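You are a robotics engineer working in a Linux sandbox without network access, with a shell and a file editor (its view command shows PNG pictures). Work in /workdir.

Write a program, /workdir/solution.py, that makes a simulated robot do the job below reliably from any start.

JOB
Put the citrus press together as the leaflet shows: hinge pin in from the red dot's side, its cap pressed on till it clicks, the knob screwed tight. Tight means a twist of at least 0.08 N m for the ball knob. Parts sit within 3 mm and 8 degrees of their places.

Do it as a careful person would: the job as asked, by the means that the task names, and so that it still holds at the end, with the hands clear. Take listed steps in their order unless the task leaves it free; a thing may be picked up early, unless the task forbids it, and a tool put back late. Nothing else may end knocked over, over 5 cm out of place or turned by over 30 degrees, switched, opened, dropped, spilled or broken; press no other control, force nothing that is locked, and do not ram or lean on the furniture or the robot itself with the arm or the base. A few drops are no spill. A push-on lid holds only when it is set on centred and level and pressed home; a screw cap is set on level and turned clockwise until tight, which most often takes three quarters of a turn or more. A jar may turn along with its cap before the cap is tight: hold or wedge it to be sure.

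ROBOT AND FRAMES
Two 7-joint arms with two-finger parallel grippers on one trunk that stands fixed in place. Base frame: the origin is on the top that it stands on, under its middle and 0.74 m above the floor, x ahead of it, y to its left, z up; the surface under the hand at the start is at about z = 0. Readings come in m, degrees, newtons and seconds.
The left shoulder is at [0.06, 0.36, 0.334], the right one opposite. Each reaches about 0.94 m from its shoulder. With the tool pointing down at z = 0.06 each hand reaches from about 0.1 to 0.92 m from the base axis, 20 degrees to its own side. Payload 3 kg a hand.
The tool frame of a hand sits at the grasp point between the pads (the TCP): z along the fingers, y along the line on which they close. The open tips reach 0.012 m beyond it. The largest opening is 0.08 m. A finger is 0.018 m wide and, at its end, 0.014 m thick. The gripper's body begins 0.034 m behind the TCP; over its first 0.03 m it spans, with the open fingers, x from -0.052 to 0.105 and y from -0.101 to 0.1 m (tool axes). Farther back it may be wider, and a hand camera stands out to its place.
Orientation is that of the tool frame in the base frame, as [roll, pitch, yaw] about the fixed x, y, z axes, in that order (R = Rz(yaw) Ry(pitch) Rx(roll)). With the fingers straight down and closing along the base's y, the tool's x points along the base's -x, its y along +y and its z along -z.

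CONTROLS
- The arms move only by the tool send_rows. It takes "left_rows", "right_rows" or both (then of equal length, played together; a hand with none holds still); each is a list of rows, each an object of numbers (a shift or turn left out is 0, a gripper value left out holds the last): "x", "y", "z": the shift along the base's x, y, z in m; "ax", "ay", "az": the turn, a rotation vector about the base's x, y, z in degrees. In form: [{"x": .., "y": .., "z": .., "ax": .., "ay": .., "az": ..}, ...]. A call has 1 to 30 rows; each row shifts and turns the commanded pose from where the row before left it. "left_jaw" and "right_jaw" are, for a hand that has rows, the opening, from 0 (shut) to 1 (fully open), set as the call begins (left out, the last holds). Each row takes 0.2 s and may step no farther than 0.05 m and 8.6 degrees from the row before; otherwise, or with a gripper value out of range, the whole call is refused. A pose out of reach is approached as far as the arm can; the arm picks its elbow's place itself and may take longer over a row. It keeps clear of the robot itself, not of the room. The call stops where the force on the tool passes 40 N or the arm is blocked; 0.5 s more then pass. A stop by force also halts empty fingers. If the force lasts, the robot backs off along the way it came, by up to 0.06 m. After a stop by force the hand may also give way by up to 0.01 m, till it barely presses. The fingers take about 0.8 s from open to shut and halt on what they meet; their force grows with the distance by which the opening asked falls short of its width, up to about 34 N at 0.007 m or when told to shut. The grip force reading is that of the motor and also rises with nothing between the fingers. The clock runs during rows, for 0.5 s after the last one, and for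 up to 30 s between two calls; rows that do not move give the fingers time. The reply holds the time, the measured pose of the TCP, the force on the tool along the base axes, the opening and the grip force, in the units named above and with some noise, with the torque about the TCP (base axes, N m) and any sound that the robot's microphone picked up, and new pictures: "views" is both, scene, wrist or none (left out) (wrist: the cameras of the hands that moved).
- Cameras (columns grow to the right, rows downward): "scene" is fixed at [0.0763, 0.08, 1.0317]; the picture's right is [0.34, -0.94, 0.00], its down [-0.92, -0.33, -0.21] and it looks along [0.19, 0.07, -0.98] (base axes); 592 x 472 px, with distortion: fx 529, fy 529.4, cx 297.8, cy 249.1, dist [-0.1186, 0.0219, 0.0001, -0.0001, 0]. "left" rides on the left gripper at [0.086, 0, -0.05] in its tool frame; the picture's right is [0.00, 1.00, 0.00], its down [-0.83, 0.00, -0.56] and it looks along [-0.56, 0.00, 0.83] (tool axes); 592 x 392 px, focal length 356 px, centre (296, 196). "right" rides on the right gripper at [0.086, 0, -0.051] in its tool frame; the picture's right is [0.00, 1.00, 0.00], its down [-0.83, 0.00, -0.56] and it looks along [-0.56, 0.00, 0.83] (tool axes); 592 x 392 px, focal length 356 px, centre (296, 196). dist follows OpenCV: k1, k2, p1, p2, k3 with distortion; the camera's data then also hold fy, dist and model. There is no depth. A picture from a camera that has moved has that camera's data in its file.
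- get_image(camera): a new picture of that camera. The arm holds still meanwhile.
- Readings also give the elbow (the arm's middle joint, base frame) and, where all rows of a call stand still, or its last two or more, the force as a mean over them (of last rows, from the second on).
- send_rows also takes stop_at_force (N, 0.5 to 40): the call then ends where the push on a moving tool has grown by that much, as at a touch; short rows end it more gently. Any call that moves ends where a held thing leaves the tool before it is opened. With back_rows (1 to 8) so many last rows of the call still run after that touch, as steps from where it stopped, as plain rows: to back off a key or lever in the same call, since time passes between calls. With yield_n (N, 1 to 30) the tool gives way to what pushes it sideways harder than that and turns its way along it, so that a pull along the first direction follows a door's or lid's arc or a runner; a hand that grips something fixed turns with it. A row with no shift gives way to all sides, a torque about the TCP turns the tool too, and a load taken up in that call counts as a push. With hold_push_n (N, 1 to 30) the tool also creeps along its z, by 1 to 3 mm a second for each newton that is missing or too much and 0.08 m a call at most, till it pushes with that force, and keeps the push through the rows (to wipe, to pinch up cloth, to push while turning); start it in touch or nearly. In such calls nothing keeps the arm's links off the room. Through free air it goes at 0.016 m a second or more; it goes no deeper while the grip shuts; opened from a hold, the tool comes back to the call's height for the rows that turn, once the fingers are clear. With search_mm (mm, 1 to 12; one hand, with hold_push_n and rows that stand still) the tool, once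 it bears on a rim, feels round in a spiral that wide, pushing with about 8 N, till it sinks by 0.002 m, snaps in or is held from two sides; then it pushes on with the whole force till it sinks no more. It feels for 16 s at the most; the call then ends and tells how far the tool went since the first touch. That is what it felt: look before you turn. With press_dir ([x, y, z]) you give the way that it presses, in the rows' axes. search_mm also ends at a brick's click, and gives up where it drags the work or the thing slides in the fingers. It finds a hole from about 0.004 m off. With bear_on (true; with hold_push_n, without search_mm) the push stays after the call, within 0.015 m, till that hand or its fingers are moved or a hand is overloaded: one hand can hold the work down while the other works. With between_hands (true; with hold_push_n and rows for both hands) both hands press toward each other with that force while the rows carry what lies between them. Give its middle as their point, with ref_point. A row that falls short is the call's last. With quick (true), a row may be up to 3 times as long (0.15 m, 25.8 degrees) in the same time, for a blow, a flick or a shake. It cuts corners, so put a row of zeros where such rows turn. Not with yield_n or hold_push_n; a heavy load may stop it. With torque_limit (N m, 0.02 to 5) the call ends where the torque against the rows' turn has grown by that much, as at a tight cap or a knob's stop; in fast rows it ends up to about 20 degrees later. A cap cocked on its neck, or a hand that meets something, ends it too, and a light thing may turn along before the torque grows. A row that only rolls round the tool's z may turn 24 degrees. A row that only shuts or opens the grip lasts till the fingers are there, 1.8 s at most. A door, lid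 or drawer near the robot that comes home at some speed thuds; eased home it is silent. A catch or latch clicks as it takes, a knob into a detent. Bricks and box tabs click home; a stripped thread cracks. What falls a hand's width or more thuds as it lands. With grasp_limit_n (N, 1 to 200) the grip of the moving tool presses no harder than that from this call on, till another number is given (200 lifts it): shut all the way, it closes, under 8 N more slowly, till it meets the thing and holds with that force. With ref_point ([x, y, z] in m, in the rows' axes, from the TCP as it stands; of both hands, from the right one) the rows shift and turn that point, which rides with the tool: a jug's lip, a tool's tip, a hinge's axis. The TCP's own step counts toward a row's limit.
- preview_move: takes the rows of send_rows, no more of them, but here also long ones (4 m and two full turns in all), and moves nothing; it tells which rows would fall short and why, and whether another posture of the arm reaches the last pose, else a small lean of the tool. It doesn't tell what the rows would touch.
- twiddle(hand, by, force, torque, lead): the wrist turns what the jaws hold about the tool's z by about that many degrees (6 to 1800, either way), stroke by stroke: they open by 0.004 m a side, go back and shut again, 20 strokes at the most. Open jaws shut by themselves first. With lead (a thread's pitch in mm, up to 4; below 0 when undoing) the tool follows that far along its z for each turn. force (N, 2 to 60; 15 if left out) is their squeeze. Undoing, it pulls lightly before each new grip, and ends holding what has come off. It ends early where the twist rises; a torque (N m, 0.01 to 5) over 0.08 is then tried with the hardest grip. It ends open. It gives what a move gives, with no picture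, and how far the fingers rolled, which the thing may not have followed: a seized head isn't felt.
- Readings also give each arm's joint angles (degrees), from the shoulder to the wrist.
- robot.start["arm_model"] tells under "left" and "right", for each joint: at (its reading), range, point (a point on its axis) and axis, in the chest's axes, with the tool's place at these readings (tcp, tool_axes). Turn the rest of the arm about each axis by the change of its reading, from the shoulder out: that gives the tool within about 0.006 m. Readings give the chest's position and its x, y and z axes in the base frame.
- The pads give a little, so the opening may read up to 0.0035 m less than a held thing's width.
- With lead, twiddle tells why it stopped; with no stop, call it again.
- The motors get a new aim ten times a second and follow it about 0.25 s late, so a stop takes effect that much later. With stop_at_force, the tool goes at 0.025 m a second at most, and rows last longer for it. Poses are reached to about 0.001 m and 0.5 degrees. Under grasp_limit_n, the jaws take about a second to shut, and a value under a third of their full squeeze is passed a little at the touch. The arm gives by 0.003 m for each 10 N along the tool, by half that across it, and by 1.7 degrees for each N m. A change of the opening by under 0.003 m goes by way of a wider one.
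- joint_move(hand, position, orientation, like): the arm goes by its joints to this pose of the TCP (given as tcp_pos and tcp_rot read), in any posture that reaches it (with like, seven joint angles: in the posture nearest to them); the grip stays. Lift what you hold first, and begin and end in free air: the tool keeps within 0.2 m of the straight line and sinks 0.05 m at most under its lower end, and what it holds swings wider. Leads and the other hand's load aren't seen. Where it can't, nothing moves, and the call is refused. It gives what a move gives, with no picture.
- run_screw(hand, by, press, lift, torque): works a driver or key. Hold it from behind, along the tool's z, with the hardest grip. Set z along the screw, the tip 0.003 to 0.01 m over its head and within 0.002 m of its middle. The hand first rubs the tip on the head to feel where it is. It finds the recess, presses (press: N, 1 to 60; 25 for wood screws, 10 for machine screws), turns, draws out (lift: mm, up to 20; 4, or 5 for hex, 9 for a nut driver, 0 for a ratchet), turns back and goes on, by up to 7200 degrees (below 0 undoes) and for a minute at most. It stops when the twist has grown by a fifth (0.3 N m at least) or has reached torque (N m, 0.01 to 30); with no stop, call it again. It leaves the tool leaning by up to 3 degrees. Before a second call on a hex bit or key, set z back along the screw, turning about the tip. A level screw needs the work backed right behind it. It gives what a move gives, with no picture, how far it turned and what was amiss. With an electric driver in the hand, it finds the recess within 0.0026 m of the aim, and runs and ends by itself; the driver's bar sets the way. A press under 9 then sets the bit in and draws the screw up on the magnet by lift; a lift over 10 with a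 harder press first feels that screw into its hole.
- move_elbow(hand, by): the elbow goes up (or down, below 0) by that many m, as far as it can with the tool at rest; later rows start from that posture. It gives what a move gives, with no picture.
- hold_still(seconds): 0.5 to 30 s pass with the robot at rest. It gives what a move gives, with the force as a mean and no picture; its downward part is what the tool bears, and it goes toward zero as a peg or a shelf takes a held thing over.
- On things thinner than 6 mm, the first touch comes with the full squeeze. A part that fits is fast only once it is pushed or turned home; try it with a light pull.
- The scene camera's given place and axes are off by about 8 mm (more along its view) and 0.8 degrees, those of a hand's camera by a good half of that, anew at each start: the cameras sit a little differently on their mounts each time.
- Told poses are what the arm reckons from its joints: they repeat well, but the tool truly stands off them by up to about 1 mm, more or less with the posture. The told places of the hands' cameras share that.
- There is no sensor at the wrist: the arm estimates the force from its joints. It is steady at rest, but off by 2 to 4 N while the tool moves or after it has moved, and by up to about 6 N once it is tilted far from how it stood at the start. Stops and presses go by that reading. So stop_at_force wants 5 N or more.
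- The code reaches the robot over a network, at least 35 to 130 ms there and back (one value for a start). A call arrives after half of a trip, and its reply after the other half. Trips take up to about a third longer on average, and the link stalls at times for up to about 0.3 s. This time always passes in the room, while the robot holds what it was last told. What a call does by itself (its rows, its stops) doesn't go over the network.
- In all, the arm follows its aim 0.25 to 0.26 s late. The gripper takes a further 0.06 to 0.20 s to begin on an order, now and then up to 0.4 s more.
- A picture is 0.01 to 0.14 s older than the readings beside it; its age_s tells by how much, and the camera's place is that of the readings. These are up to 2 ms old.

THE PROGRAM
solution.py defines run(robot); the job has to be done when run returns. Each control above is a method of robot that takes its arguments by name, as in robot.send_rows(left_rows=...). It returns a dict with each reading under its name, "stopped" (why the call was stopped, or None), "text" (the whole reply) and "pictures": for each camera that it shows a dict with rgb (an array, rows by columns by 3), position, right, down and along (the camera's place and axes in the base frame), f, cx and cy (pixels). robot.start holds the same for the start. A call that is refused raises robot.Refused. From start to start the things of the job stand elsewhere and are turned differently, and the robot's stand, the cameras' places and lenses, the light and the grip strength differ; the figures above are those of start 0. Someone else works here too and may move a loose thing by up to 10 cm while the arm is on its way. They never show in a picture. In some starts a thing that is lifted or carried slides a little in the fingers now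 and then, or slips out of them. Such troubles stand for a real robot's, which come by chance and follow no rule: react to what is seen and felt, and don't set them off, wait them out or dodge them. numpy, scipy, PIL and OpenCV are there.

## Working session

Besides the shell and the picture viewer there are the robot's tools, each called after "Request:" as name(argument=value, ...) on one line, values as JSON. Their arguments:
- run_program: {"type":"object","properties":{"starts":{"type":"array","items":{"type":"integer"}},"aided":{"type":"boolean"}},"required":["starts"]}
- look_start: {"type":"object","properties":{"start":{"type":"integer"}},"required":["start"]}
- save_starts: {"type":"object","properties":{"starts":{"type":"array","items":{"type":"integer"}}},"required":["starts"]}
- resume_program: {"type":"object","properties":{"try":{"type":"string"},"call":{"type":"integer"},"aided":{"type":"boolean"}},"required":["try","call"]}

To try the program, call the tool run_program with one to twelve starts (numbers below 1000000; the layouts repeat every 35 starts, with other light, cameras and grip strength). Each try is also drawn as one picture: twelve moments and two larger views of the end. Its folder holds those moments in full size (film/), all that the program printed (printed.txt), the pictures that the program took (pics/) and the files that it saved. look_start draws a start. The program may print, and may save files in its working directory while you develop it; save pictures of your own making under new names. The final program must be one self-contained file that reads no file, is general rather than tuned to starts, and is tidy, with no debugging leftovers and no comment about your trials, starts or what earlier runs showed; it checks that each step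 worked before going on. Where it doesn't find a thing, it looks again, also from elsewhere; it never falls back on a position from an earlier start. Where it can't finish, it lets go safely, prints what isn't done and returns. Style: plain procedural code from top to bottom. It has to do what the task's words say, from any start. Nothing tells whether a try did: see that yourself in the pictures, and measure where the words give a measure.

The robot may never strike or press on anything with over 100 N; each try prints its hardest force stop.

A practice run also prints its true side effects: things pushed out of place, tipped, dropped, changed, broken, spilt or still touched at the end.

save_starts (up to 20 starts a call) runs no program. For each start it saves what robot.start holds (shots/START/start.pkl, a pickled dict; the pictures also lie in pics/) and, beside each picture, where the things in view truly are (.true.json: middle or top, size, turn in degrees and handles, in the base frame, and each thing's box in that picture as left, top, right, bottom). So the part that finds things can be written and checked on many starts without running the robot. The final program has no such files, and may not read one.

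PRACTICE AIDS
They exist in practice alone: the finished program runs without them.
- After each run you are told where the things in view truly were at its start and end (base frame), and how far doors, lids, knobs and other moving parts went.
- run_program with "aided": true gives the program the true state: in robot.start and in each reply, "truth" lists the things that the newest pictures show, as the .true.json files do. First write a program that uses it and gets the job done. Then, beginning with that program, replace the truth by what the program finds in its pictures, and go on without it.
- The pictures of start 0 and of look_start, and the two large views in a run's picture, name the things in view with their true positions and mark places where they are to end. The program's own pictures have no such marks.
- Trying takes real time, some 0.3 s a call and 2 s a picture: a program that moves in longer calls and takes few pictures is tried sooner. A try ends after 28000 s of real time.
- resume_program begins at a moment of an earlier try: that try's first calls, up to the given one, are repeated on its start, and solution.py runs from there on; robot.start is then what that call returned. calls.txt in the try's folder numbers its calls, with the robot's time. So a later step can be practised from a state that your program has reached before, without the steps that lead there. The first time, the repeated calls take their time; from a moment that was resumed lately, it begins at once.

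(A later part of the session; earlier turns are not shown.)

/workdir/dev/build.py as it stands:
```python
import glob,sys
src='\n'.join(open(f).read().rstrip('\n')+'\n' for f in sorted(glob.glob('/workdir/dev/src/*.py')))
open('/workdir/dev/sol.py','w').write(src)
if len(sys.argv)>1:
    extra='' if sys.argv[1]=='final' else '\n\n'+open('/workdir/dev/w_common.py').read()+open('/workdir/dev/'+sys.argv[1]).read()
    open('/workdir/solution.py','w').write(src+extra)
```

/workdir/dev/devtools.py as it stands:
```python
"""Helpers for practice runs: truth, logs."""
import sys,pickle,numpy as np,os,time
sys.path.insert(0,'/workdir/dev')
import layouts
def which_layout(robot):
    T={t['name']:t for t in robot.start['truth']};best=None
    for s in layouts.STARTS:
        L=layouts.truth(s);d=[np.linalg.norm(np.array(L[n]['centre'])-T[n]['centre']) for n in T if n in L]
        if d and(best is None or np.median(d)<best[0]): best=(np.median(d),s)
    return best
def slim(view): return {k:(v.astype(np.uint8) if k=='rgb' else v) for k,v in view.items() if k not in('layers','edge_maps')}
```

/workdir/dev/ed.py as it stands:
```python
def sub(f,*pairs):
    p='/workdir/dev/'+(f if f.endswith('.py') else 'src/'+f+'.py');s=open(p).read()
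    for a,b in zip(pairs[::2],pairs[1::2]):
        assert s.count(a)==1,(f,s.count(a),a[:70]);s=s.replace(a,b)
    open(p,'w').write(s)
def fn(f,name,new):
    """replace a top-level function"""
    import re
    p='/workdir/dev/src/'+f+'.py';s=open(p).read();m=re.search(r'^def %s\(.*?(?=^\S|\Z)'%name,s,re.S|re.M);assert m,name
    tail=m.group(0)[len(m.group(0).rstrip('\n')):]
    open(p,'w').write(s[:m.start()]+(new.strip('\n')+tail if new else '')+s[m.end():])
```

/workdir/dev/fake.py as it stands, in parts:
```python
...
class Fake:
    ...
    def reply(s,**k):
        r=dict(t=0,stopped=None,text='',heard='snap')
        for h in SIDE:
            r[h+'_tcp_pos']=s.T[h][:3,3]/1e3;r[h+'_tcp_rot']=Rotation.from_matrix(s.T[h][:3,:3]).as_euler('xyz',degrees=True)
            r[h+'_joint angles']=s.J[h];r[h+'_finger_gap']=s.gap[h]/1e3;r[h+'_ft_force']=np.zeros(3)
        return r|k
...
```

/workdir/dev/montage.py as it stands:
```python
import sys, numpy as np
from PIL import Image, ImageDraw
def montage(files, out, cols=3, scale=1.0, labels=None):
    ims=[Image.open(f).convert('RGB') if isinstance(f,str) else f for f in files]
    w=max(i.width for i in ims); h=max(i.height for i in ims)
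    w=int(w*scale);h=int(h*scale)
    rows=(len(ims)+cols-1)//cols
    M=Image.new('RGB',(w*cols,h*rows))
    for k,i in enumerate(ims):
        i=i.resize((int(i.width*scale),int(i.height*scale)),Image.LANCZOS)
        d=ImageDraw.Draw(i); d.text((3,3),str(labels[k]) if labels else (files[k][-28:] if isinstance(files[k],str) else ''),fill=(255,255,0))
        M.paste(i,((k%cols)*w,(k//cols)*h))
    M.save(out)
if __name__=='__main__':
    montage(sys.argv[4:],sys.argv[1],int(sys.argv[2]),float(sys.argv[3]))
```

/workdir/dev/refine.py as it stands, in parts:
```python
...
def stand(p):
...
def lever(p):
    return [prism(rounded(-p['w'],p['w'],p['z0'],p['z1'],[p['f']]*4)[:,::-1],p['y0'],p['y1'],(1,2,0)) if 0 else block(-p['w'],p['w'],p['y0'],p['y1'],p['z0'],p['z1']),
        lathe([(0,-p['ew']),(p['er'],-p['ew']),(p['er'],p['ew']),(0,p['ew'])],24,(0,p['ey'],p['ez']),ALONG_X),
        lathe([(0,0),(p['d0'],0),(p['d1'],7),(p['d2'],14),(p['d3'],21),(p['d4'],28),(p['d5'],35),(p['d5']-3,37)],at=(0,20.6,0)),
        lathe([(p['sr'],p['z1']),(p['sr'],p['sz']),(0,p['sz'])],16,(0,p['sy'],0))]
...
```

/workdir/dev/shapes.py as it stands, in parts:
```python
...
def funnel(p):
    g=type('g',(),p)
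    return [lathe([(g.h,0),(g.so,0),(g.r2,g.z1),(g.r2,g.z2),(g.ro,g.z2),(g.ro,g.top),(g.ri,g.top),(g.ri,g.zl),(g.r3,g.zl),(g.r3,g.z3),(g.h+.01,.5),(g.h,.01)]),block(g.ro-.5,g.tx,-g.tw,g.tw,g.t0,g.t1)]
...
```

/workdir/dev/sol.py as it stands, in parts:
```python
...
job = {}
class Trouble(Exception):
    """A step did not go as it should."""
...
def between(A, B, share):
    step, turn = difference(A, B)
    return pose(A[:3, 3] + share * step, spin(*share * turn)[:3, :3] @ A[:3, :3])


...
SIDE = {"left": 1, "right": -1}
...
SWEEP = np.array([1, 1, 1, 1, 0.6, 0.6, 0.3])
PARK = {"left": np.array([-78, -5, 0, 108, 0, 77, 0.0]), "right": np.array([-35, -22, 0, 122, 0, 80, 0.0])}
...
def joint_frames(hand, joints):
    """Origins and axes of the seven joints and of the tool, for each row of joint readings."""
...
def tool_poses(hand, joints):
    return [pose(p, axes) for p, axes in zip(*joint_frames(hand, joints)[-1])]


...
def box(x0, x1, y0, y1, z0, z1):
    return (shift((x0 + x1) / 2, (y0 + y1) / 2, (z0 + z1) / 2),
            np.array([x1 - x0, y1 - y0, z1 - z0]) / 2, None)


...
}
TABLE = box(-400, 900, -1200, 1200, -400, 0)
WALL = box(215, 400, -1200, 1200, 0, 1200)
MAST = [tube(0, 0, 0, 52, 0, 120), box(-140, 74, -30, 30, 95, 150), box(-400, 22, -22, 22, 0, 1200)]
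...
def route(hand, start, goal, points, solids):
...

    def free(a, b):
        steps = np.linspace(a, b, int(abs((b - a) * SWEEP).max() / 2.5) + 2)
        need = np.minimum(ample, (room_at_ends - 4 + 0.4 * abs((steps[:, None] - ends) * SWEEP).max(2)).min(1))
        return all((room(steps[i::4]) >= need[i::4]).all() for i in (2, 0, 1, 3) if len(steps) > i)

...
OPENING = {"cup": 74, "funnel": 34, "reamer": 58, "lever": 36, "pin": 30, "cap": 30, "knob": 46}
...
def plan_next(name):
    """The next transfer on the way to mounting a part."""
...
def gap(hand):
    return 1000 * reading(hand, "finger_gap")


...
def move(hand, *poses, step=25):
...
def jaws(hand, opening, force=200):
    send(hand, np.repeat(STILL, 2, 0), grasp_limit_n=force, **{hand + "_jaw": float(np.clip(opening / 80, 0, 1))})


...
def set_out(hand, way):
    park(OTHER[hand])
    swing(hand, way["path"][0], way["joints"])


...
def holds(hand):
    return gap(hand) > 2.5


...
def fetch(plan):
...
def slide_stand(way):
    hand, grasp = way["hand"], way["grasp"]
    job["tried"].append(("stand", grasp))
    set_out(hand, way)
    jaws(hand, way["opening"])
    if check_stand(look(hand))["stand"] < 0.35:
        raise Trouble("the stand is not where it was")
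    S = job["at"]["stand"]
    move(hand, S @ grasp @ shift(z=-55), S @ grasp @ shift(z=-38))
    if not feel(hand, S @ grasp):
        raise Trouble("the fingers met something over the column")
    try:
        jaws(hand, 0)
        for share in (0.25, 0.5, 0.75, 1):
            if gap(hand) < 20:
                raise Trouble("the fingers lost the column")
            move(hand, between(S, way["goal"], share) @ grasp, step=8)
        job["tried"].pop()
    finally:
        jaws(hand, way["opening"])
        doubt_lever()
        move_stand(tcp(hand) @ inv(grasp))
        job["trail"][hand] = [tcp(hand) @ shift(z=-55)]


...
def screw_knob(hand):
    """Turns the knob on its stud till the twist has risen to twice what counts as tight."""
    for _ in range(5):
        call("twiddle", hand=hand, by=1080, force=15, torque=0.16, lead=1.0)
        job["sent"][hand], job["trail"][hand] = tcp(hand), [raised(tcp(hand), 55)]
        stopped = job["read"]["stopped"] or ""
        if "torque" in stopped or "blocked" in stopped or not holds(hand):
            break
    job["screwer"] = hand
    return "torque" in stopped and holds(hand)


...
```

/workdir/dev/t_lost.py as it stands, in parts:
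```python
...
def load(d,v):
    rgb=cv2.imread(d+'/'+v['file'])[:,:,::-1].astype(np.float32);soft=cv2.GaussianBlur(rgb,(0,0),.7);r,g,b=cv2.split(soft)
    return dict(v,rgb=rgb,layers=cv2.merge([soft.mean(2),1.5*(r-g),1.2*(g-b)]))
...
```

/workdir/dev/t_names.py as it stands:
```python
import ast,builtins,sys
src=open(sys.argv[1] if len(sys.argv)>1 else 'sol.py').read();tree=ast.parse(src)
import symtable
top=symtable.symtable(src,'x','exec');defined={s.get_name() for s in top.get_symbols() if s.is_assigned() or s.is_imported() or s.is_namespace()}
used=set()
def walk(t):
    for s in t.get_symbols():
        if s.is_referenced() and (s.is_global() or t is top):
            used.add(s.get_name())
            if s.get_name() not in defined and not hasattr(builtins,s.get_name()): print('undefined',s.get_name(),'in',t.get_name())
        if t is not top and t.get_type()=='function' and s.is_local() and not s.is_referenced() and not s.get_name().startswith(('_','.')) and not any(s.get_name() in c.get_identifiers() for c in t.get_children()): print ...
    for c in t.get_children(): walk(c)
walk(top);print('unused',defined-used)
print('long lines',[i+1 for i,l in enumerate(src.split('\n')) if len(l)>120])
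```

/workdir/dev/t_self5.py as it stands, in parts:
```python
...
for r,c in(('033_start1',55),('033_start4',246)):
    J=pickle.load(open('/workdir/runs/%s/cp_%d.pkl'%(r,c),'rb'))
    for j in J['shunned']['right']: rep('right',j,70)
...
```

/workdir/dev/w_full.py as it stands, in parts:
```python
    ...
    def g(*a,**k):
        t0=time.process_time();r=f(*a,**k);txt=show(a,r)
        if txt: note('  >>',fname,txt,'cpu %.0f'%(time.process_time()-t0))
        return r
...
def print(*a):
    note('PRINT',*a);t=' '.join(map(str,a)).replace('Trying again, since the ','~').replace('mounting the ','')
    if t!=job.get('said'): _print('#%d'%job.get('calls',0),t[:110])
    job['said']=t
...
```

```bash
cd /workdir/dev; grep -h "'by': 1080" ../runs/0[45]*/log.txt | sed -E 's/.*strokes: [0-9]+//' | cut -c1-120 | sort | uniq -c
cat > /tmp/e4.py <<'E'
import sys; sys.path.insert(0,'/workdir/dev')
from ed import *
sub('j_steps','''        if "torque" in stopped or "blocked" in stopped or not holds(hand):
            break
    job["screwer"] = hand
    return "torque" in stopped and holds(hand)''','''        if "torque" in stopped or "blocked" in stopped or "no room" in stopped or not holds(hand):
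            break
    job["screwer"], tight = hand, "torque" in stopped and holds(hand)
    jaws(hand, OPENING["knob"])
    return tight''',
'''        for share in (0.25, 0.5, 0.75, 1):
            if gap(hand) < 20:
                raise Trouble("the fingers lost the column")
            move(hand, between(S, way["goal"], share) @ grasp, step=8)
''','''        if gap(hand) < 20:
            raise Trouble("the fingers missed the column")
        move(hand, *[between(S, way["goal"], share / 4) @ grasp for share in range(1, 5)], step=8)
''')
sub('d_plan','''    def free(a, b):
        steps = np.linspace(a, b, int(abs((b - a) * SWEEP).max() / 2.5) + 2)
''','''    def inland(joints):
        """How far the tool keeps from the table's edges. A part that slips out should land on the table."""
        x, y, _ = joint_frames(hand, joints)[-1][0].T
        return min(x.min() - TABLE_BACK, y.min() - job["table"][0], job["table"][1] - y.max(), 150)

    def free(a, b):
        steps = np.linspace(a, b, int(abs((b - a) * SWEEP).max() / 2.5) + 2)
        if job["holder"] == hand and inland(steps) < inland(ends) - 10 - 15 * (35 - ample):
            return False
''','''TABLE = box(-400, 900, -1200, 1200, -400, 0)
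''','''TABLE, TABLE_BACK = box(-400, 900, -1200, 1200, -400, 0), -100
''')
E
python3 /tmp/e4.py; python3 build.py; python3 t_names.py | tail -2
cat > t_inl.py <<'E'
import pickle,glob,sol,fake,time
from sol import *
for d,c in (('051_start104',159),('051_start104',121)):
    job.clear();job.update(pickle.load(open('/workdir/runs/%s/cp_%d.pkl'%(d,c),'rb')));r=fake.Fake()
    for h in SIDE: r.J[h]=PARK[h].astype(float);r.T[h]=tool_poses(h,r.J[h])[0]
    job.update(robot=r,read=r.reply(),sent=dict(r.T),trail={h:[] for h in SIDE})
    p=plan_next('funnel');sol.fetch(p);g=sol.glide;pts=[]
    sol.glide=lambda h,T,j:(pts.append(np.round(T[:3,3]).astype(int).tolist()),g(h,T,j));t=time.time()
    set_out(p['hand'],p['put']);sol.glide=g;print(job['table'],pts,round(time.time()-t))
E
python3 t_inl.py
```

```text
     97 
      1  stopped: the arm has no room for the strokes
     25  stopped: the jaws are shut, and hold nothing
     44  stopped: the twist at the wrist rose to the torque asked for
unused {'run', '_'}
long lines []
[np.float64(-507.5), np.float64(689.0)] [[171, 628, 85], [230, 626, 110], [332, 550, 134], [403, 459, 181], [436, 360, 231], [433, 262, 262], [429, 173, 282], [401, 98, 235]] 0
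[np.float64(-507.5), np.float64(689.0)] [[45, 646, 110], [-18, 638, 146], [136, 607, 118], [280, 526, 129], [382, 379, 183], [381, 193, 274], [399, 98, 235]] 0
```

```bash
cd /workdir/dev; (timeout 200 python3 fake.py 4 34 > o1.txt 2>&1 & timeout 200 python3 fake.py 2 5 > o2.txt 2>&1; wait); cat o1.txt o2.txt; python3 build.py final; cd ..; python3 -c "import solution"; grep -n "import\|open(\|pickle\|print(" solution.py; grep -n -i "start [0-9]\|trial\|debug\|earlier\|run [0-9]" solution.py; wc -l solution.py; rm -rf /tmp/src_052; cp -r dev/src /tmp/src_052
```

```text
 4 views 5 [3, 2] cup:l60/7 fun:l45/3 rea:r45/9 SLIDEl0[-30, 30, -60] lev:l30/6 pin:l0/5 CAP:r0/7 cap:l15/7 kno:l0/12 hops 134 jump 100s
34 cup:l60/7 fun:l30/9 rea:l30/2 SLIDEl0[-90, -90, -30] lev:l0/6 pin:r0/5 CAP:l0/8 cap:l15/8 kno:l0/1 hops 145 jump 49s
 2 SLIDEl60[0, 120, 30] cup:l60/7 fun:l30/5 rea:l0/4 SLIDEl0[-30, 0, -90] lev:l0/7 pin:r15/8 CAP:r0/8 cap:l15/8 KNO:l45/8 kno:l0/8 hops 181 jump 129s
6:import cv2
7:import numpy as np
8:from scipy.spatial.transform import Rotation
2337:            print("Trying again, since %s." % trouble)
2367:            print("Giving up, since %s." % trouble)
2369:    print("Not done: %s." % ", ".join(undone) if undone else "The citrus press is put together.")
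2369 solution.py
```

Request:
run_program(starts=[67,78,79,80,81,82,84,85,86,87,88,90])

```text
start 67: the program ran to its end; ended at 1308 s after 538 calls; force stops 0; side effects: none; picture: runs/052_start67/film.png
truly, at the start (base frame, m): green press stand middle [0.362, 0.124, 0.08], turned 84.0 degrees; juice cup middle [0.225, 0.363, 0.031], turned -160.0 degrees; juice funnel middle [0.362, 0.277, 0.016], turned -108.0 degrees; reamer cone middle [0.392, -0.035, 0.018], turned 29.0 degrees; press lever middle [0.153, 0.224, 0.031], turned -65.0 degrees; hinge pin middle [0.273, -0.069, 0.02], turned -91.0 degrees; pin cap middle [0.285, -0.018, 0.02], turned 55.0 degrees; ball knob middle [0.206, 0.036, 0.015], turned -137.0 degrees; citrus press leaflet middle [0.579, 0.107, 0.133], turned -90.0 degrees; pin rest middle [0.277, -0.052, 0.01], turned -103.0 degrees
truly, at the end (base frame, m): green press stand middle [0.333, 0.094, 0.08], turned 84.0 degrees; juice cup middle [0.348, 0.092, 0.043], turned 129.0 degrees; juice funnel middle [0.348, 0.079, 0.098], turned -97.0 degrees; reamer cone middle [0.349, 0.092, 0.121], turned 54.0 degrees; press lever middle [0.368, 0.089, 0.137], turned 83.0 degrees; hinge pin middle [0.281, 0.102, 0.149], turned -6.0 degrees; pin cap middle [0.278, 0.077, 0.149], turned 172.0 degrees; ball knob middle [0.45, 0.079, 0.171], turned 97.0 degrees; salt mill leaflet middle [0.574, -0.46, 0.133], turned -90.0 degrees; mill spindle middle [0.405, -0.516, 0.027], turned -90.0 degrees
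Trying again, since the lever is not where it was.
Trying again, since the cap is not where it was.
The citrus press is put together.

start 78: the program ran to its end; ended at 1078 s after 468 calls; force stops 0; side effects: none; picture: runs/052_start78/film.png
truly, at the start (base frame, m): green press stand middle [0.352, 0.083, 0.08], turned -89.0 degrees; juice cup middle [0.163, 0.239, 0.031], turned -3.0 degrees; juice funnel middle [0.389, 0.333, 0.016], turned -15.0 degrees; reamer cone middle [0.169, 0.133, 0.018], turned -107.0 degrees; press lever middle [0.339, 0.212, 0.031], turned 77.0 degrees; hinge pin middle [0.24, -0.085, 0.02], turned -92.0 degrees; pin cap middle [0.252, -0.034, 0.02], turned 54.0 degrees; ball knob middle [0.38, -0.058, 0.015], turned -158.0 degrees; citrus press leaflet middle [0.557, 0.045, 0.133], turned -89.0 degrees
truly, at the end (base frame, m): green press stand middle [0.352, 0.083, 0.08], turned -89.0 degrees; juice cup middle [0.336, 0.082, 0.043], turned -17.0 degrees; juice funnel middle [0.336, 0.095, 0.098], turned 92.0 degrees; reamer cone middle [0.336, 0.083, 0.121], turned -104.0 degrees; press lever middle [0.315, 0.082, 0.137], turned -89.0 degrees; hinge pin middle [0.404, 0.082, 0.149], turned 1.0 degrees; pin cap middle [0.403, 0.108, 0.149], turned 1.0 degrees; ball knob middle [0.233, 0.08, 0.171], turned -1.0 degrees; salt mill leaflet middle [0.574, -0.46, 0.133], turned -90.0 degrees; mill spindle middle [0.405, -0.516, 0.027], turned -90.0 degrees
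Trying again, since the cup is not where it was.
The citrus press is put together.

start 79: the program ran to its end; ended at 925 s after 378 calls; force stops 0; side effects: none; picture: runs/052_start79/film.png
truly, at the start (base frame, m): green press stand middle [0.426, 0.146, 0.08], turned -91.0 degrees; juice cup middle [0.178, 0.442, 0.031], turned 153.0 degrees; juice funnel middle [0.413, 0.357, 0.016], turned 8.0 degrees; reamer cone middle [0.262, 0.11, 0.018], turned -120.0 degrees; press lever middle [0.368, 0.259, 0.031], turned -93.0 degrees; hinge pin middle [0.46, -0.01, 0.02], turned -72.0 degrees; pin cap middle [0.454, 0.042, 0.02], turned 74.0 degrees; ball knob middle [0.221, -0.081, 0.015], turned -75.0 degrees; citrus press leaflet middle [0.624, 0.19, 0.133], turned -90.0 degrees; pin rest middle [0.458, 0.008, 0.01], turned -83.0 degrees; hexagon drive nut middle [0.41, -0.2, 0.007], turned -80.0 degrees
truly, at the end (base frame, m): green press stand middle [0.308, 0.09, 0.08], turned -31.0 degrees; juice cup middle [0.3, 0.076, 0.043], turned 63.0 degrees; juice funnel middle [0.288, 0.083, 0.098], turned 149.0 degrees; reamer cone middle [0.298, 0.077, 0.121], turned -77.0 degrees; press lever middle [0.288, 0.059, 0.137], turned -31.0 degrees; hinge pin middle [0.336, 0.133, 0.149], turned 51.0 degrees; pin cap middle [0.314, 0.146, 0.149], turned 59.0 degrees; ball knob middle [0.245, -0.012, 0.171], turned -30.0 degrees
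Trying again, since the knob is not where it was.
The citrus press is put together.

start 80: the program ran to its end; ended at 1171 s after 490 calls; force stops 2, the hardest at 40 N; side effects: none; picture: runs/052_start80/film.png
truly, at the start (base frame, m): green press stand middle [0.346, 0.113, 0.08], turned -42.0 degrees; juice cup middle [0.196, 0.267, 0.031], turned 56.0 degrees; juice funnel middle [0.321, 0.325, 0.016], turned 78.0 degrees; reamer cone middle [0.165, 0.161, 0.018], turned 121.0 degrees; press lever middle [0.42, 0.323, 0.031], turned 175.0 degrees; hinge pin middle [0.297, -0.072, 0.02], turned -69.0 degrees; pin cap middle [0.288, -0.021, 0.02], turned 77.0 degrees; ball knob middle [0.384, -0.053, 0.015], turned -122.0 degrees; citrus press leaflet middle [0.584, 0.204, 0.133], turned -90.0 degrees
truly, at the end (base frame, m): green press stand middle [0.32, 0.109, 0.08], turned -81.0 degrees; juice cup middle [0.304, 0.106, 0.043], turned 18.0 degrees; juice funnel middle [0.303, 0.119, 0.098], turned 99.0 degrees; reamer cone middle [0.305, 0.106, 0.121], turned 158.0 degrees; press lever middle [0.285, 0.103, 0.137], turned -81.0 degrees; hinge pin middle [0.372, 0.115, 0.149], turned -151.0 degrees; pin cap middle [0.368, 0.141, 0.149], turned 8.0 degrees; ball knob middle [0.203, 0.09, 0.171], turned -109.0 degrees; salt mill leaflet middle [0.574, -0.46, 0.133], turned -90.0 degrees; mill spindle middle [0.405, -0.516, 0.027], turned -90.0 degrees
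Trying again, since the right hand was stopped: stopped in row 2 (right hand): the force on the tool passed its limit at 40 N (the readings are from after the stop); the commanded pose is now the measured one.
Trying again, since the right hand was stopped: stopped in row 4 (right hand): the force on the tool passed its limit at 40 N (the readings are from after the stop); the commanded pose is now the measured one.
The citrus press is put together.

start 81: the program ran to its end; ended at 1149 s after 489 calls; force stops 0; side effects: none; picture: runs/052_start81/film.png
truly, at the start (base frame, m): green press stand middle [0.26, 0.158, 0.08], turned 73.0 degrees; juice cup middle [0.197, 0.327, 0.031], turned 157.0 degrees; juice funnel middle [0.333, 0.393, 0.016], turned -40.0 degrees; reamer cone middle [0.257, -0.118, 0.018], turned 124.0 degrees; press lever middle [0.36, 0.285, 0.031], turned -90.0 degrees; hinge pin middle [0.378, -0.049, 0.02], turned -54.0 degrees; pin cap middle [0.356, -0.002, 0.02], turned 92.0 degrees; ball knob middle [0.193, -0.024, 0.015], turned 40.0 degrees; citrus press leaflet middle [0.601, 0.224, 0.133], turned -98.0 degrees; pin rest middle [0.37, -0.033, 0.01], turned -65.0 degrees; hexagon drive nut middle [0.41, -0.2, 0.007], turned -80.0 degrees; guide bush middle [0.32, -0.2, 0.009], turned -90.0 degrees; brass band middle [0.43, -0.285, 0.004], turned -90.0 degrees; burr ring middle [0.335, -0.28, 0.014], turned -55.0 degrees
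truly, at the end (base frame, m): green press stand middle [0.26, 0.158, 0.08], turned 73.0 degrees; juice cup middle [0.275, 0.153, 0.043], turned 105.0 degrees; juice funnel middle [0.272, 0.14, 0.098], turned -108.0 degrees; reamer cone middle [0.276, 0.152, 0.121], turned 75.0 degrees; press lever middle [0.294, 0.148, 0.137], turned 73.0 degrees; hinge pin middle [0.211, 0.175, 0.149], turned -85.0 degrees; pin cap middle [0.203, 0.151, 0.149], turned 43.0 degrees; ball knob middle [0.373, 0.123, 0.171], turned 121.0 degrees
Trying again, since the right arm was stopped: stopped (right hand): the held thing left the tool; the commanded pose is now the measured one.
Trying again, since the left hand was stopped: stopped in row 5 (left hand): the held thing left the tool; the commanded pose is now the measured one.
The citrus press is put together.

start 82: the program ran to its end; ended at 1041 s after 414 calls; force stops 0; side effects: none; picture: runs/052_start82/film.png
truly, at the start (base frame, m): green press stand middle [0.213, 0.081, 0.08], turned 154.0 degrees; juice cup middle [0.281, 0.397, 0.031], turned -148.0 degrees; juice funnel middle [0.43, 0.365, 0.016], turned -171.0 degrees; reamer cone middle [0.413, 0.087, 0.018], turned -56.0 degrees; press lever middle [0.329, 0.252, 0.031], turned -94.0 degrees; hinge pin middle [0.433, -0.069, 0.02], turned -74.0 degrees; pin cap middle [0.428, -0.017, 0.02], turned 72.0 degrees; ball knob middle [0.304, -0.052, 0.015], turned 48.0 degrees; citrus press leaflet middle [0.617, 0.183, 0.133], turned -92.0 degrees; pin rest middle [0.431, -0.051, 0.01], turned -85.0 degrees; hexagon drive nut middle [0.41, -0.2, 0.007], turned -80.0 degrees
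truly, at the end (base frame, m): green press stand middle [0.331, 0.112, 0.08], turned 95.0 degrees; juice funnel middle [0.348, 0.101, 0.098], turned -85.0 degrees; reamer cone middle [0.347, 0.113, 0.121], turned -19.0 degrees; press lever middle [0.366, 0.115, 0.137], turned 95.0 degrees; hinge pin middle [0.278, 0.11, 0.149], turned -176.0 degrees; pin cap middle [0.28, 0.084, 0.149], turned -176.0 degrees; ball knob middle [0.449, 0.121, 0.171], turned 26.0 degrees
The citrus press is put together.

start 84: the program ran to its end; ended at 1039 s after 430 calls; force stops 0; side effects: none; picture: runs/052_start84/film.png
truly, at the start (base frame, m): green press stand middle [0.335, 0.184, 0.08], turned -77.0 degrees; juice cup middle [0.199, 0.332, 0.031], turned 72.0 degrees; juice funnel middle [0.354, 0.334, 0.016], turned 19.0 degrees; reamer cone middle [0.453, 0.052, 0.018], turned 166.0 degrees; press lever middle [0.171, 0.157, 0.031], turned 166.0 degrees; hinge pin middle [0.349, -0.084, 0.02], turned -58.0 degrees; pin cap middle [0.33, -0.035, 0.02], turned 88.0 degrees; ball knob middle [0.339, -0.194, 0.015], turned -15.0 degrees; citrus press leaflet middle [0.624, 0.14, 0.133], turned -90.0 degrees; pin rest middle [0.342, -0.067, 0.01], turned -69.0 degrees
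truly, at the end (base frame, m): green press stand middle [0.331, 0.128, 0.08], turned -48.0 degrees; juice cup middle [0.319, 0.118, 0.043], turned 88.0 degrees; juice funnel middle [0.31, 0.127, 0.098], turned 132.0 degrees; reamer cone middle [0.319, 0.117, 0.121], turned -4.0 degrees; press lever middle [0.303, 0.104, 0.137], turned -48.0 degrees; hinge pin middle [0.371, 0.161, 0.149], turned 11.0 degrees; pin cap middle [0.353, 0.18, 0.149], turned 42.0 degrees; ball knob middle [0.242, 0.048, 0.171], turned 1.0 degrees; mill spindle middle [0.455, -0.516, 0.027], turned -90.0 degrees
The citrus press is put together.

start 85: the program ran to its end; ended at 1039 s after 426 calls; force stops 0; side effects: none; picture: runs/052_start85/film.png
truly, at the start (base frame, m): green press stand middle [0.395, 0.113, 0.08], turned 80.0 degrees; juice cup middle [0.153, 0.187, 0.031], turned -124.0 degrees; juice funnel middle [0.43, 0.349, 0.016], turned -135.0 degrees; reamer cone middle [0.279, -0.138, 0.018], turned 100.0 degrees; press lever middle [0.36, 0.235, 0.031], turned -90.0 degrees; hinge pin middle [0.386, -0.054, 0.02], turned -111.0 degrees; pin cap middle [0.413, -0.009, 0.02], turned 35.0 degrees; ball knob middle [0.166, 0.086, 0.015], turned -19.0 degrees; citrus press leaflet middle [0.618, 0.104, 0.133], turned -93.0 degrees; pin rest middle [0.395, -0.038, 0.01], turned -122.0 degrees
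truly, at the end (base frame, m): green press stand middle [0.309, 0.112, 0.08], turned 80.0 degrees; juice cup middle [0.325, 0.109, 0.043], turned -144.0 degrees; juice funnel middle [0.323, 0.096, 0.098], turned -100.0 degrees; reamer cone middle [0.324, 0.109, 0.121], turned 180.0 degrees; press lever middle [0.344, 0.105, 0.137], turned 80.0 degrees; hinge pin middle [0.258, 0.123, 0.149], turned 98.0 degrees; pin cap middle [0.253, 0.097, 0.149], turned 168.0 degrees; ball knob middle [0.426, 0.09, 0.171], turned -105.0 degrees; mill spindle middle [0.455, -0.516, 0.027], turned -90.0 degrees
The citrus press is put together.

start 86: the program ran to its end; ended at 1116 s after 477 calls; force stops 0; side effects: none; picture: runs/052_start86/film.png
truly, at the start (base frame, m): green press stand middle [0.372, 0.091, 0.08], turned -82.0 degrees; juice cup middle [0.351, 0.209, 0.031], turned -82.0 degrees; juice funnel middle [0.342, 0.337, 0.016], turned -143.0 degrees; reamer cone middle [0.395, -0.109, 0.018], turned -7.0 degrees; press lever middle [0.151, 0.108, 0.031], turned 3.0 degrees; hinge pin middle [0.264, -0.104, 0.02], turned -100.0 degrees; pin cap middle [0.282, -0.055, 0.02], turned 46.0 degrees; ball knob middle [0.105, -0.069, 0.015], turned 1.0 degrees; citrus press leaflet middle [0.577, 0.147, 0.133], turned -92.0 degrees; pin rest middle [0.27, -0.087, 0.01], turned -111.0 degrees; hexagon drive nut middle [0.36, -0.25, 0.007], turned -80.0 degrees; guide bush middle [0.27, -0.25, 0.009], turned -90.0 degrees; brass band middle [0.38, -0.335, 0.004], turned -90.0 degrees
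truly, at the end (base frame, m): green press stand middle [0.372, 0.091, 0.08], turned -82.0 degrees; juice cup middle [0.356, 0.088, 0.043], turned 131.0 degrees; juice funnel middle [0.354, 0.102, 0.098], turned 97.0 degrees; reamer cone middle [0.356, 0.088, 0.121], turned 0.0 degrees; press lever middle [0.335, 0.086, 0.137], turned -82.0 degrees; hinge pin middle [0.423, 0.096, 0.149], turned -43.0 degrees; pin cap middle [0.42, 0.121, 0.149], turned -37.0 degrees; ball knob middle [0.253, 0.075, 0.171], turned 41.0 degrees; salt mill leaflet middle [0.574, -0.46, 0.133], turned -90.0 degrees; mill spindle middle [0.405, -0.516, 0.027], turned -90.0 degrees
The citrus press is put together.

start 87: the program ran to its end; ended at 945 s after 383 calls; force stops 0; side effects: none; picture: runs/052_start87/film.png
truly, at the start (base frame, m): green press stand middle [0.414, 0.156, 0.08], turned -76.0 degrees; juice cup middle [0.32, 0.377, 0.031], turned -115.0 degrees; juice funnel middle [0.439, 0.343, 0.016], turned -167.0 degrees; reamer cone middle [0.451, -0.011, 0.018], turned 14.0 degrees; press lever middle [0.159, 0.118, 0.031], turned -149.0 degrees; hinge pin middle [0.294, -0.045, 0.02], turned -85.0 degrees; pin cap middle [0.3, 0.007, 0.02], turned 61.0 degrees; ball knob middle [0.493, -0.135, 0.015], turned 56.0 degrees; citrus press leaflet middle [0.629, 0.183, 0.133], turned -90.0 degrees; hexagon drive nut middle [0.41, -0.2, 0.007], turned -80.0 degrees
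truly, at the end (base frame, m): green press stand middle [0.414, 0.156, 0.08], turned -76.0 degrees; juice cup middle [0.399, 0.152, 0.043], turned 42.0 degrees; juice funnel middle [0.395, 0.165, 0.098], turned 104.0 degrees; reamer cone middle [0.398, 0.152, 0.121], turned 28.0 degrees; press lever middle [0.379, 0.147, 0.137], turned -76.0 degrees; hinge pin middle [0.465, 0.167, 0.149], turned 14.0 degrees; pin cap middle [0.459, 0.192, 0.149], turned 14.0 degrees; ball knob middle [0.299, 0.127, 0.171], turned 41.0 degrees
The citrus press is put together.

start 88: the program ran to its end; ended at 990 s after 409 calls; force stops 0; side effects: none; picture: runs/052_start88/film.png
truly, at the start (base frame, m): green press stand middle [0.43, 0.117, 0.08], turned -173.0 degrees; juice cup middle [0.312, 0.229, 0.031], turned 146.0 degrees; juice funnel middle [0.336, 0.348, 0.016], turned -151.0 degrees; reamer cone middle [0.219, -0.158, 0.018], turned -101.0 degrees; press lever middle [0.203, 0.126, 0.031], turned 171.0 degrees; hinge pin middle [0.297, 0.009, 0.02], turned -85.0 degrees; pin cap middle [0.303, 0.06, 0.02], turned 61.0 degrees; ball knob middle [0.412, -0.044, 0.015], turned -120.0 degrees; citrus press leaflet middle [0.625, 0.198, 0.133], turned -87.0 degrees; pin rest middle [0.299, 0.027, 0.01], turned -96.0 degrees
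truly, at the end (base frame, m): green press stand middle [0.43, 0.116, 0.08], turned -173.0 degrees; juice cup middle [0.428, 0.132, 0.043], turned -167.0 degrees; juice funnel middle [0.441, 0.134, 0.098], turned 7.0 degrees; reamer cone middle [0.428, 0.131, 0.121], turned 142.0 degrees; press lever middle [0.426, 0.153, 0.137], turned -173.0 degrees; hinge pin middle [0.434, 0.065, 0.149], turned 111.0 degrees; pin cap middle [0.46, 0.068, 0.149], turned 99.0 degrees; ball knob middle [0.417, 0.235, 0.171], turned -174.0 degrees; mill spindle middle [0.455, -0.516, 0.027], turned -90.0 degrees
The citrus press is put together.

start 90: the program ran to its end; ended at 1096 s after 473 calls; force stops 0; side effects: none; picture: runs/052_start90/film.png
truly, at the start (base frame, m): green press stand middle [0.412, 0.136, 0.08], turned -87.0 degrees; juice cup middle [0.212, 0.387, 0.031], turned -98.0 degrees; juice funnel middle [0.374, 0.372, 0.016], turned 122.0 degrees; reamer cone middle [0.236, 0.09, 0.018], turned 174.0 degrees; press lever middle [0.369, 0.261, 0.031], turned -88.0 degrees; hinge pin middle [0.386, -0.08, 0.02], turned -58.0 degrees; pin cap middle [0.367, -0.031, 0.02], turned 88.0 degrees; ball knob middle [0.288, -0.026, 0.015], turned 133.0 degrees; citrus press leaflet middle [0.61, 0.185, 0.133], turned -90.0 degrees; pin rest middle [0.379, -0.063, 0.01], turned -69.0 degrees
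truly, at the end (base frame, m): green press stand middle [0.355, 0.106, 0.08], turned -87.0 degrees; juice funnel middle [0.338, 0.118, 0.098], turned 92.0 degrees; reamer cone middle [0.338, 0.106, 0.121], turned 143.0 degrees; press lever middle [0.319, 0.105, 0.137], turned -87.0 degrees; hinge pin middle [0.407, 0.107, 0.149], turned 2.0 degrees; pin cap middle [0.406, 0.133, 0.149], turned 2.0 degrees; ball knob middle [0.236, 0.1, 0.171], turned 93.0 degrees
Trying again, since the cup is not where it was.
Trying again, since the right hand was stopped: stopped in row 2 (right hand): the held thing left the tool; the commanded pose is now the measured one.
The citrus press is put together.
```

```bash
cd /workdir/dev; cat > t_end.py <<'E'
import numpy as np
# stand(x,y,yaw) cup funnel(x,y,yaw) reamer lever(x,y,yaw) pin cap knob
D={67:[(333,94,84),(348,92),(348,79,-97),(349,92),(368,89,83),(281,102),(278,77),(450,79)],
78:[(352,83,-89),(336,82),(336,95,92),(336,83),(315,82,-89),(404,82),(403,108),(233,80)],
79:[(308,90,-31),(300,76),(288,83,149),(298,77),(288,59,-31),(336,133),(314,146),(245,-12)],
80:[(320,109,-81),(304,106),(303,119,99),(305,106),(285,103,-81),(372,115),(368,141),(203,90)],
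81:[(260,158,73),(275,153),(272,140,-108),(276,152),(294,148,73),(211,175),(203,151),(373,123)],
82:[(331,112,95),None,(348,101,-85),(347,113),(366,115,95),(278,110),(280,84),(449,121)],
84:[(331,128,-48),(319,118),(310,127,132),(319,117),(303,104,-48),(371,161),(353,180),(242,48)],
85:[(309,112,80),(325,109),(323,96,-100),(324,109),(344,105,80),(258,123),(253,97),(426,90)],
86:[(372,91,-82),(356,88),(354,102,97),(356,88),(335,86,-82),(423,96),(420,121),(253,75)],
87:[(414,156,-76),(399,152),(395,165,104),(398,152),(379,147,-76),(465,167),(459,192),(299,127)],
88:[(430,116,-173),(428,132),(441,134,7),(428,131),(426,153,-173),(434,65),(460,68),(417,235)],
90:[(355,106,-87),None,(338,118,92),(338,106),(319,105,-87),(407,107),(406,133),(236,100)]}
N=dict(cup=(0,-16),funnel=(-13,-16),reamer=(0,-16),lever=(0,-36.1),pin=(1.5,52),cap=(-23.8,52),knob=(0,-119))
for s,(st,*P) in D.items():
    a=np.radians(st[2]);R=np.array([[np.cos(a),-np.sin(a)],[np.sin(a),np.cos(a)]])
    print(s,*['%s %s'%(n,'-' if p is None else '%.1f'%np.linalg.norm((np.array(p[:2])-st[:2])@R-N[n])) for n,p in zip(N,P)],'tab',(P[1][2]-st[2])%360-180,'span %.1f'%np.hypot(*np.subtract(P[4],P[5])))
E
python3 t_end.py; for s in 82 90; do ls ../runs/052_start$s/pics/*.png | tail -3; done | xargs python3 montage.py m1.png 3 1; grep -c twiddle ../runs/052_*/calls.txt | tr '\n' ' '; cmp ../solution.py ../runs/052_start90/solution.py && echo same
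```

```text
67 cup 1.0 funnel 0.6 reamer 0.3 lever 1.5 pin 1.2 cap 1.5 knob 2.9 tab -1 span 25.2
78 cup 0.7 funnel 0.8 reamer 0.3 lever 1.0 pin 0.4 cap 0.6 knob 0.9 tab 1 span 26.0
79 cup 0.4 funnel 0.6 reamer 1.9 lever 1.4 pin 0.8 cap 0.9 knob 1.7 tab 0 span 25.6
80 cup 0.5 funnel 0.9 reamer 0.9 lever 0.7 pin 0.8 cap 0.5 knob 0.7 tab 0 span 26.3
81 cup 0.4 funnel 1.0 reamer 1.5 lever 0.8 pin 0.5 cap 0.6 knob 0.8 tab -1 span 25.3
82 cup - funnel 0.6 reamer 0.4 lever 1.0 pin 1.5 cap 1.3 knob 1.5 tab 0 span 26.1
84 cup 0.7 funnel 0.4 reamer 0.3 lever 1.2 pin 0.8 cap 0.9 knob 0.7 tab 0 span 26.2
85 cup 0.3 funnel 0.7 reamer 0.8 lever 0.9 pin 0.5 cap 0.9 knob 1.3 tab 0 span 26.5
86 cup 0.8 funnel 0.5 reamer 0.8 lever 1.3 pin 1.0 cap 0.8 knob 1.3 tab -1 span 25.2
87 cup 0.5 funnel 0.4 reamer 0.5 lever 0.3 pin 0.2 cap 0.4 knob 0.5 tab 0 span 25.7
88 cup 0.1 funnel 0.5 reamer 0.9 lever 1.2 pin 1.2 cap 0.7 knob 1.7 tab 0 span 26.2
90 cup - funnel 0.4 reamer 1.3 lever 0.9 pin 0.2 cap 0.6 knob 0.3 tab -1 span 26.0
../runs/052_start67/calls.txt:3 ../runs/052_start78/calls.txt:3 ../runs/052_start79/calls.txt:3 ../runs/052_start80/calls.txt:3 ../runs/052_start81/calls.txt:3 ../runs/052_start82/calls.txt:3 ../runs/052_start84/calls.txt:3 ../runs/052_start85/calls.txt:3 ../runs/052_start86/calls.txt:3 ../runs/052_start87/calls.txt:3 ../runs/052_start88/calls.txt:3 ../runs/052_start90/calls.txt:3 same
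```

View /workdir/dev/m1.png

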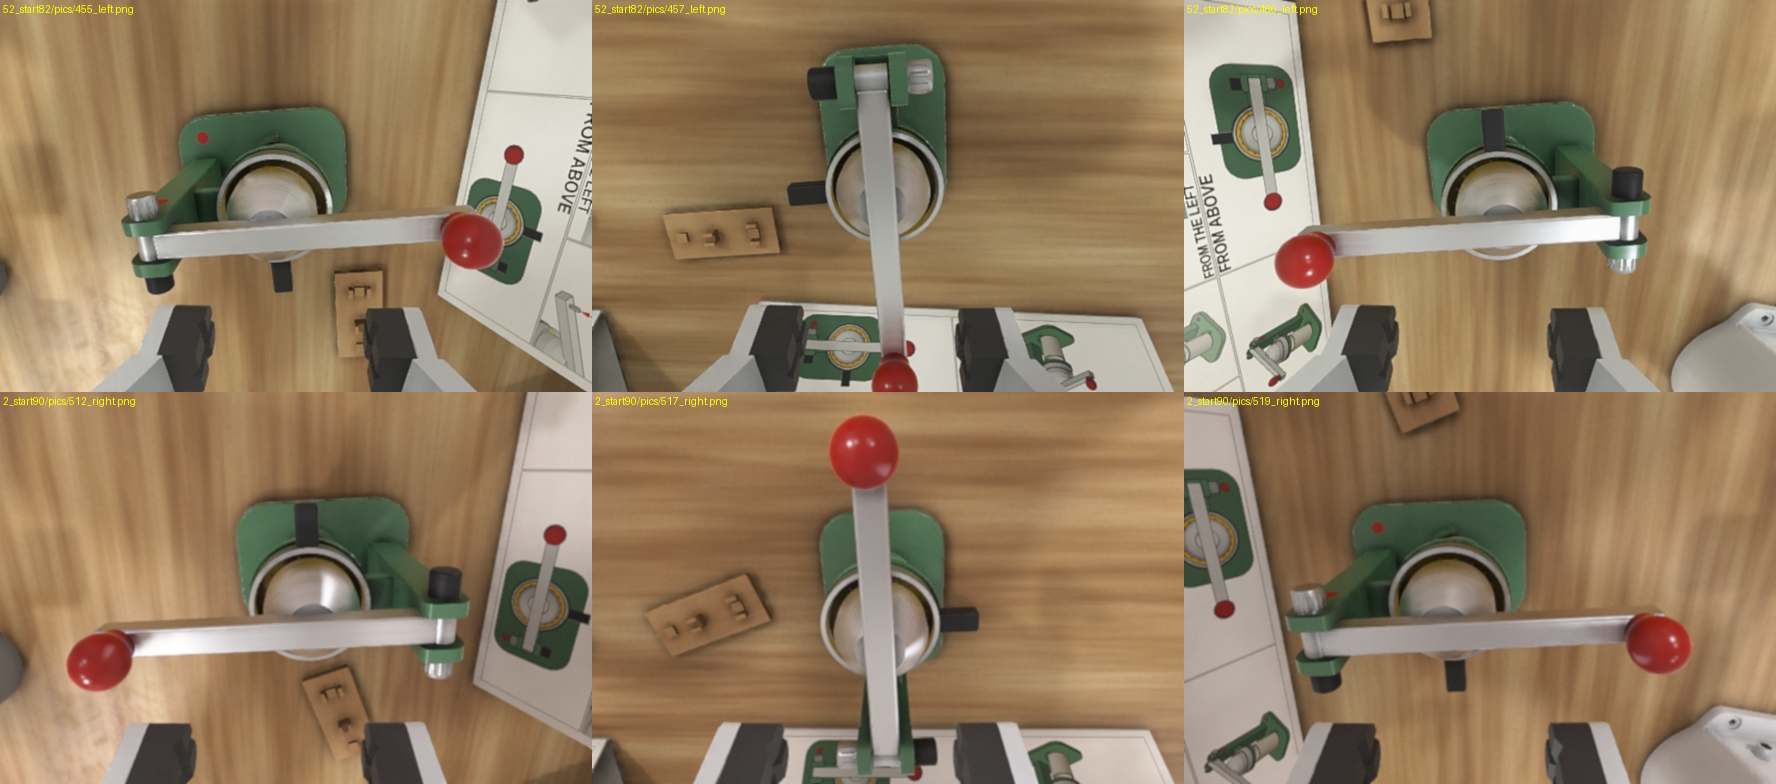

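```bash
cd /workdir && ls -l solution.py && wc -l solution.py && python3 -c "import ast;ast.parse(open('solution.py').read());print('parses')" && grep -nE "\bopen\(|truth|pickle|imread|imwrite|np\.load|np\.save" solution.py | head
```

```text
-rw-r--r-- 1 agent agent 109568 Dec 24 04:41 solution.py
2369 solution.py
parses
```

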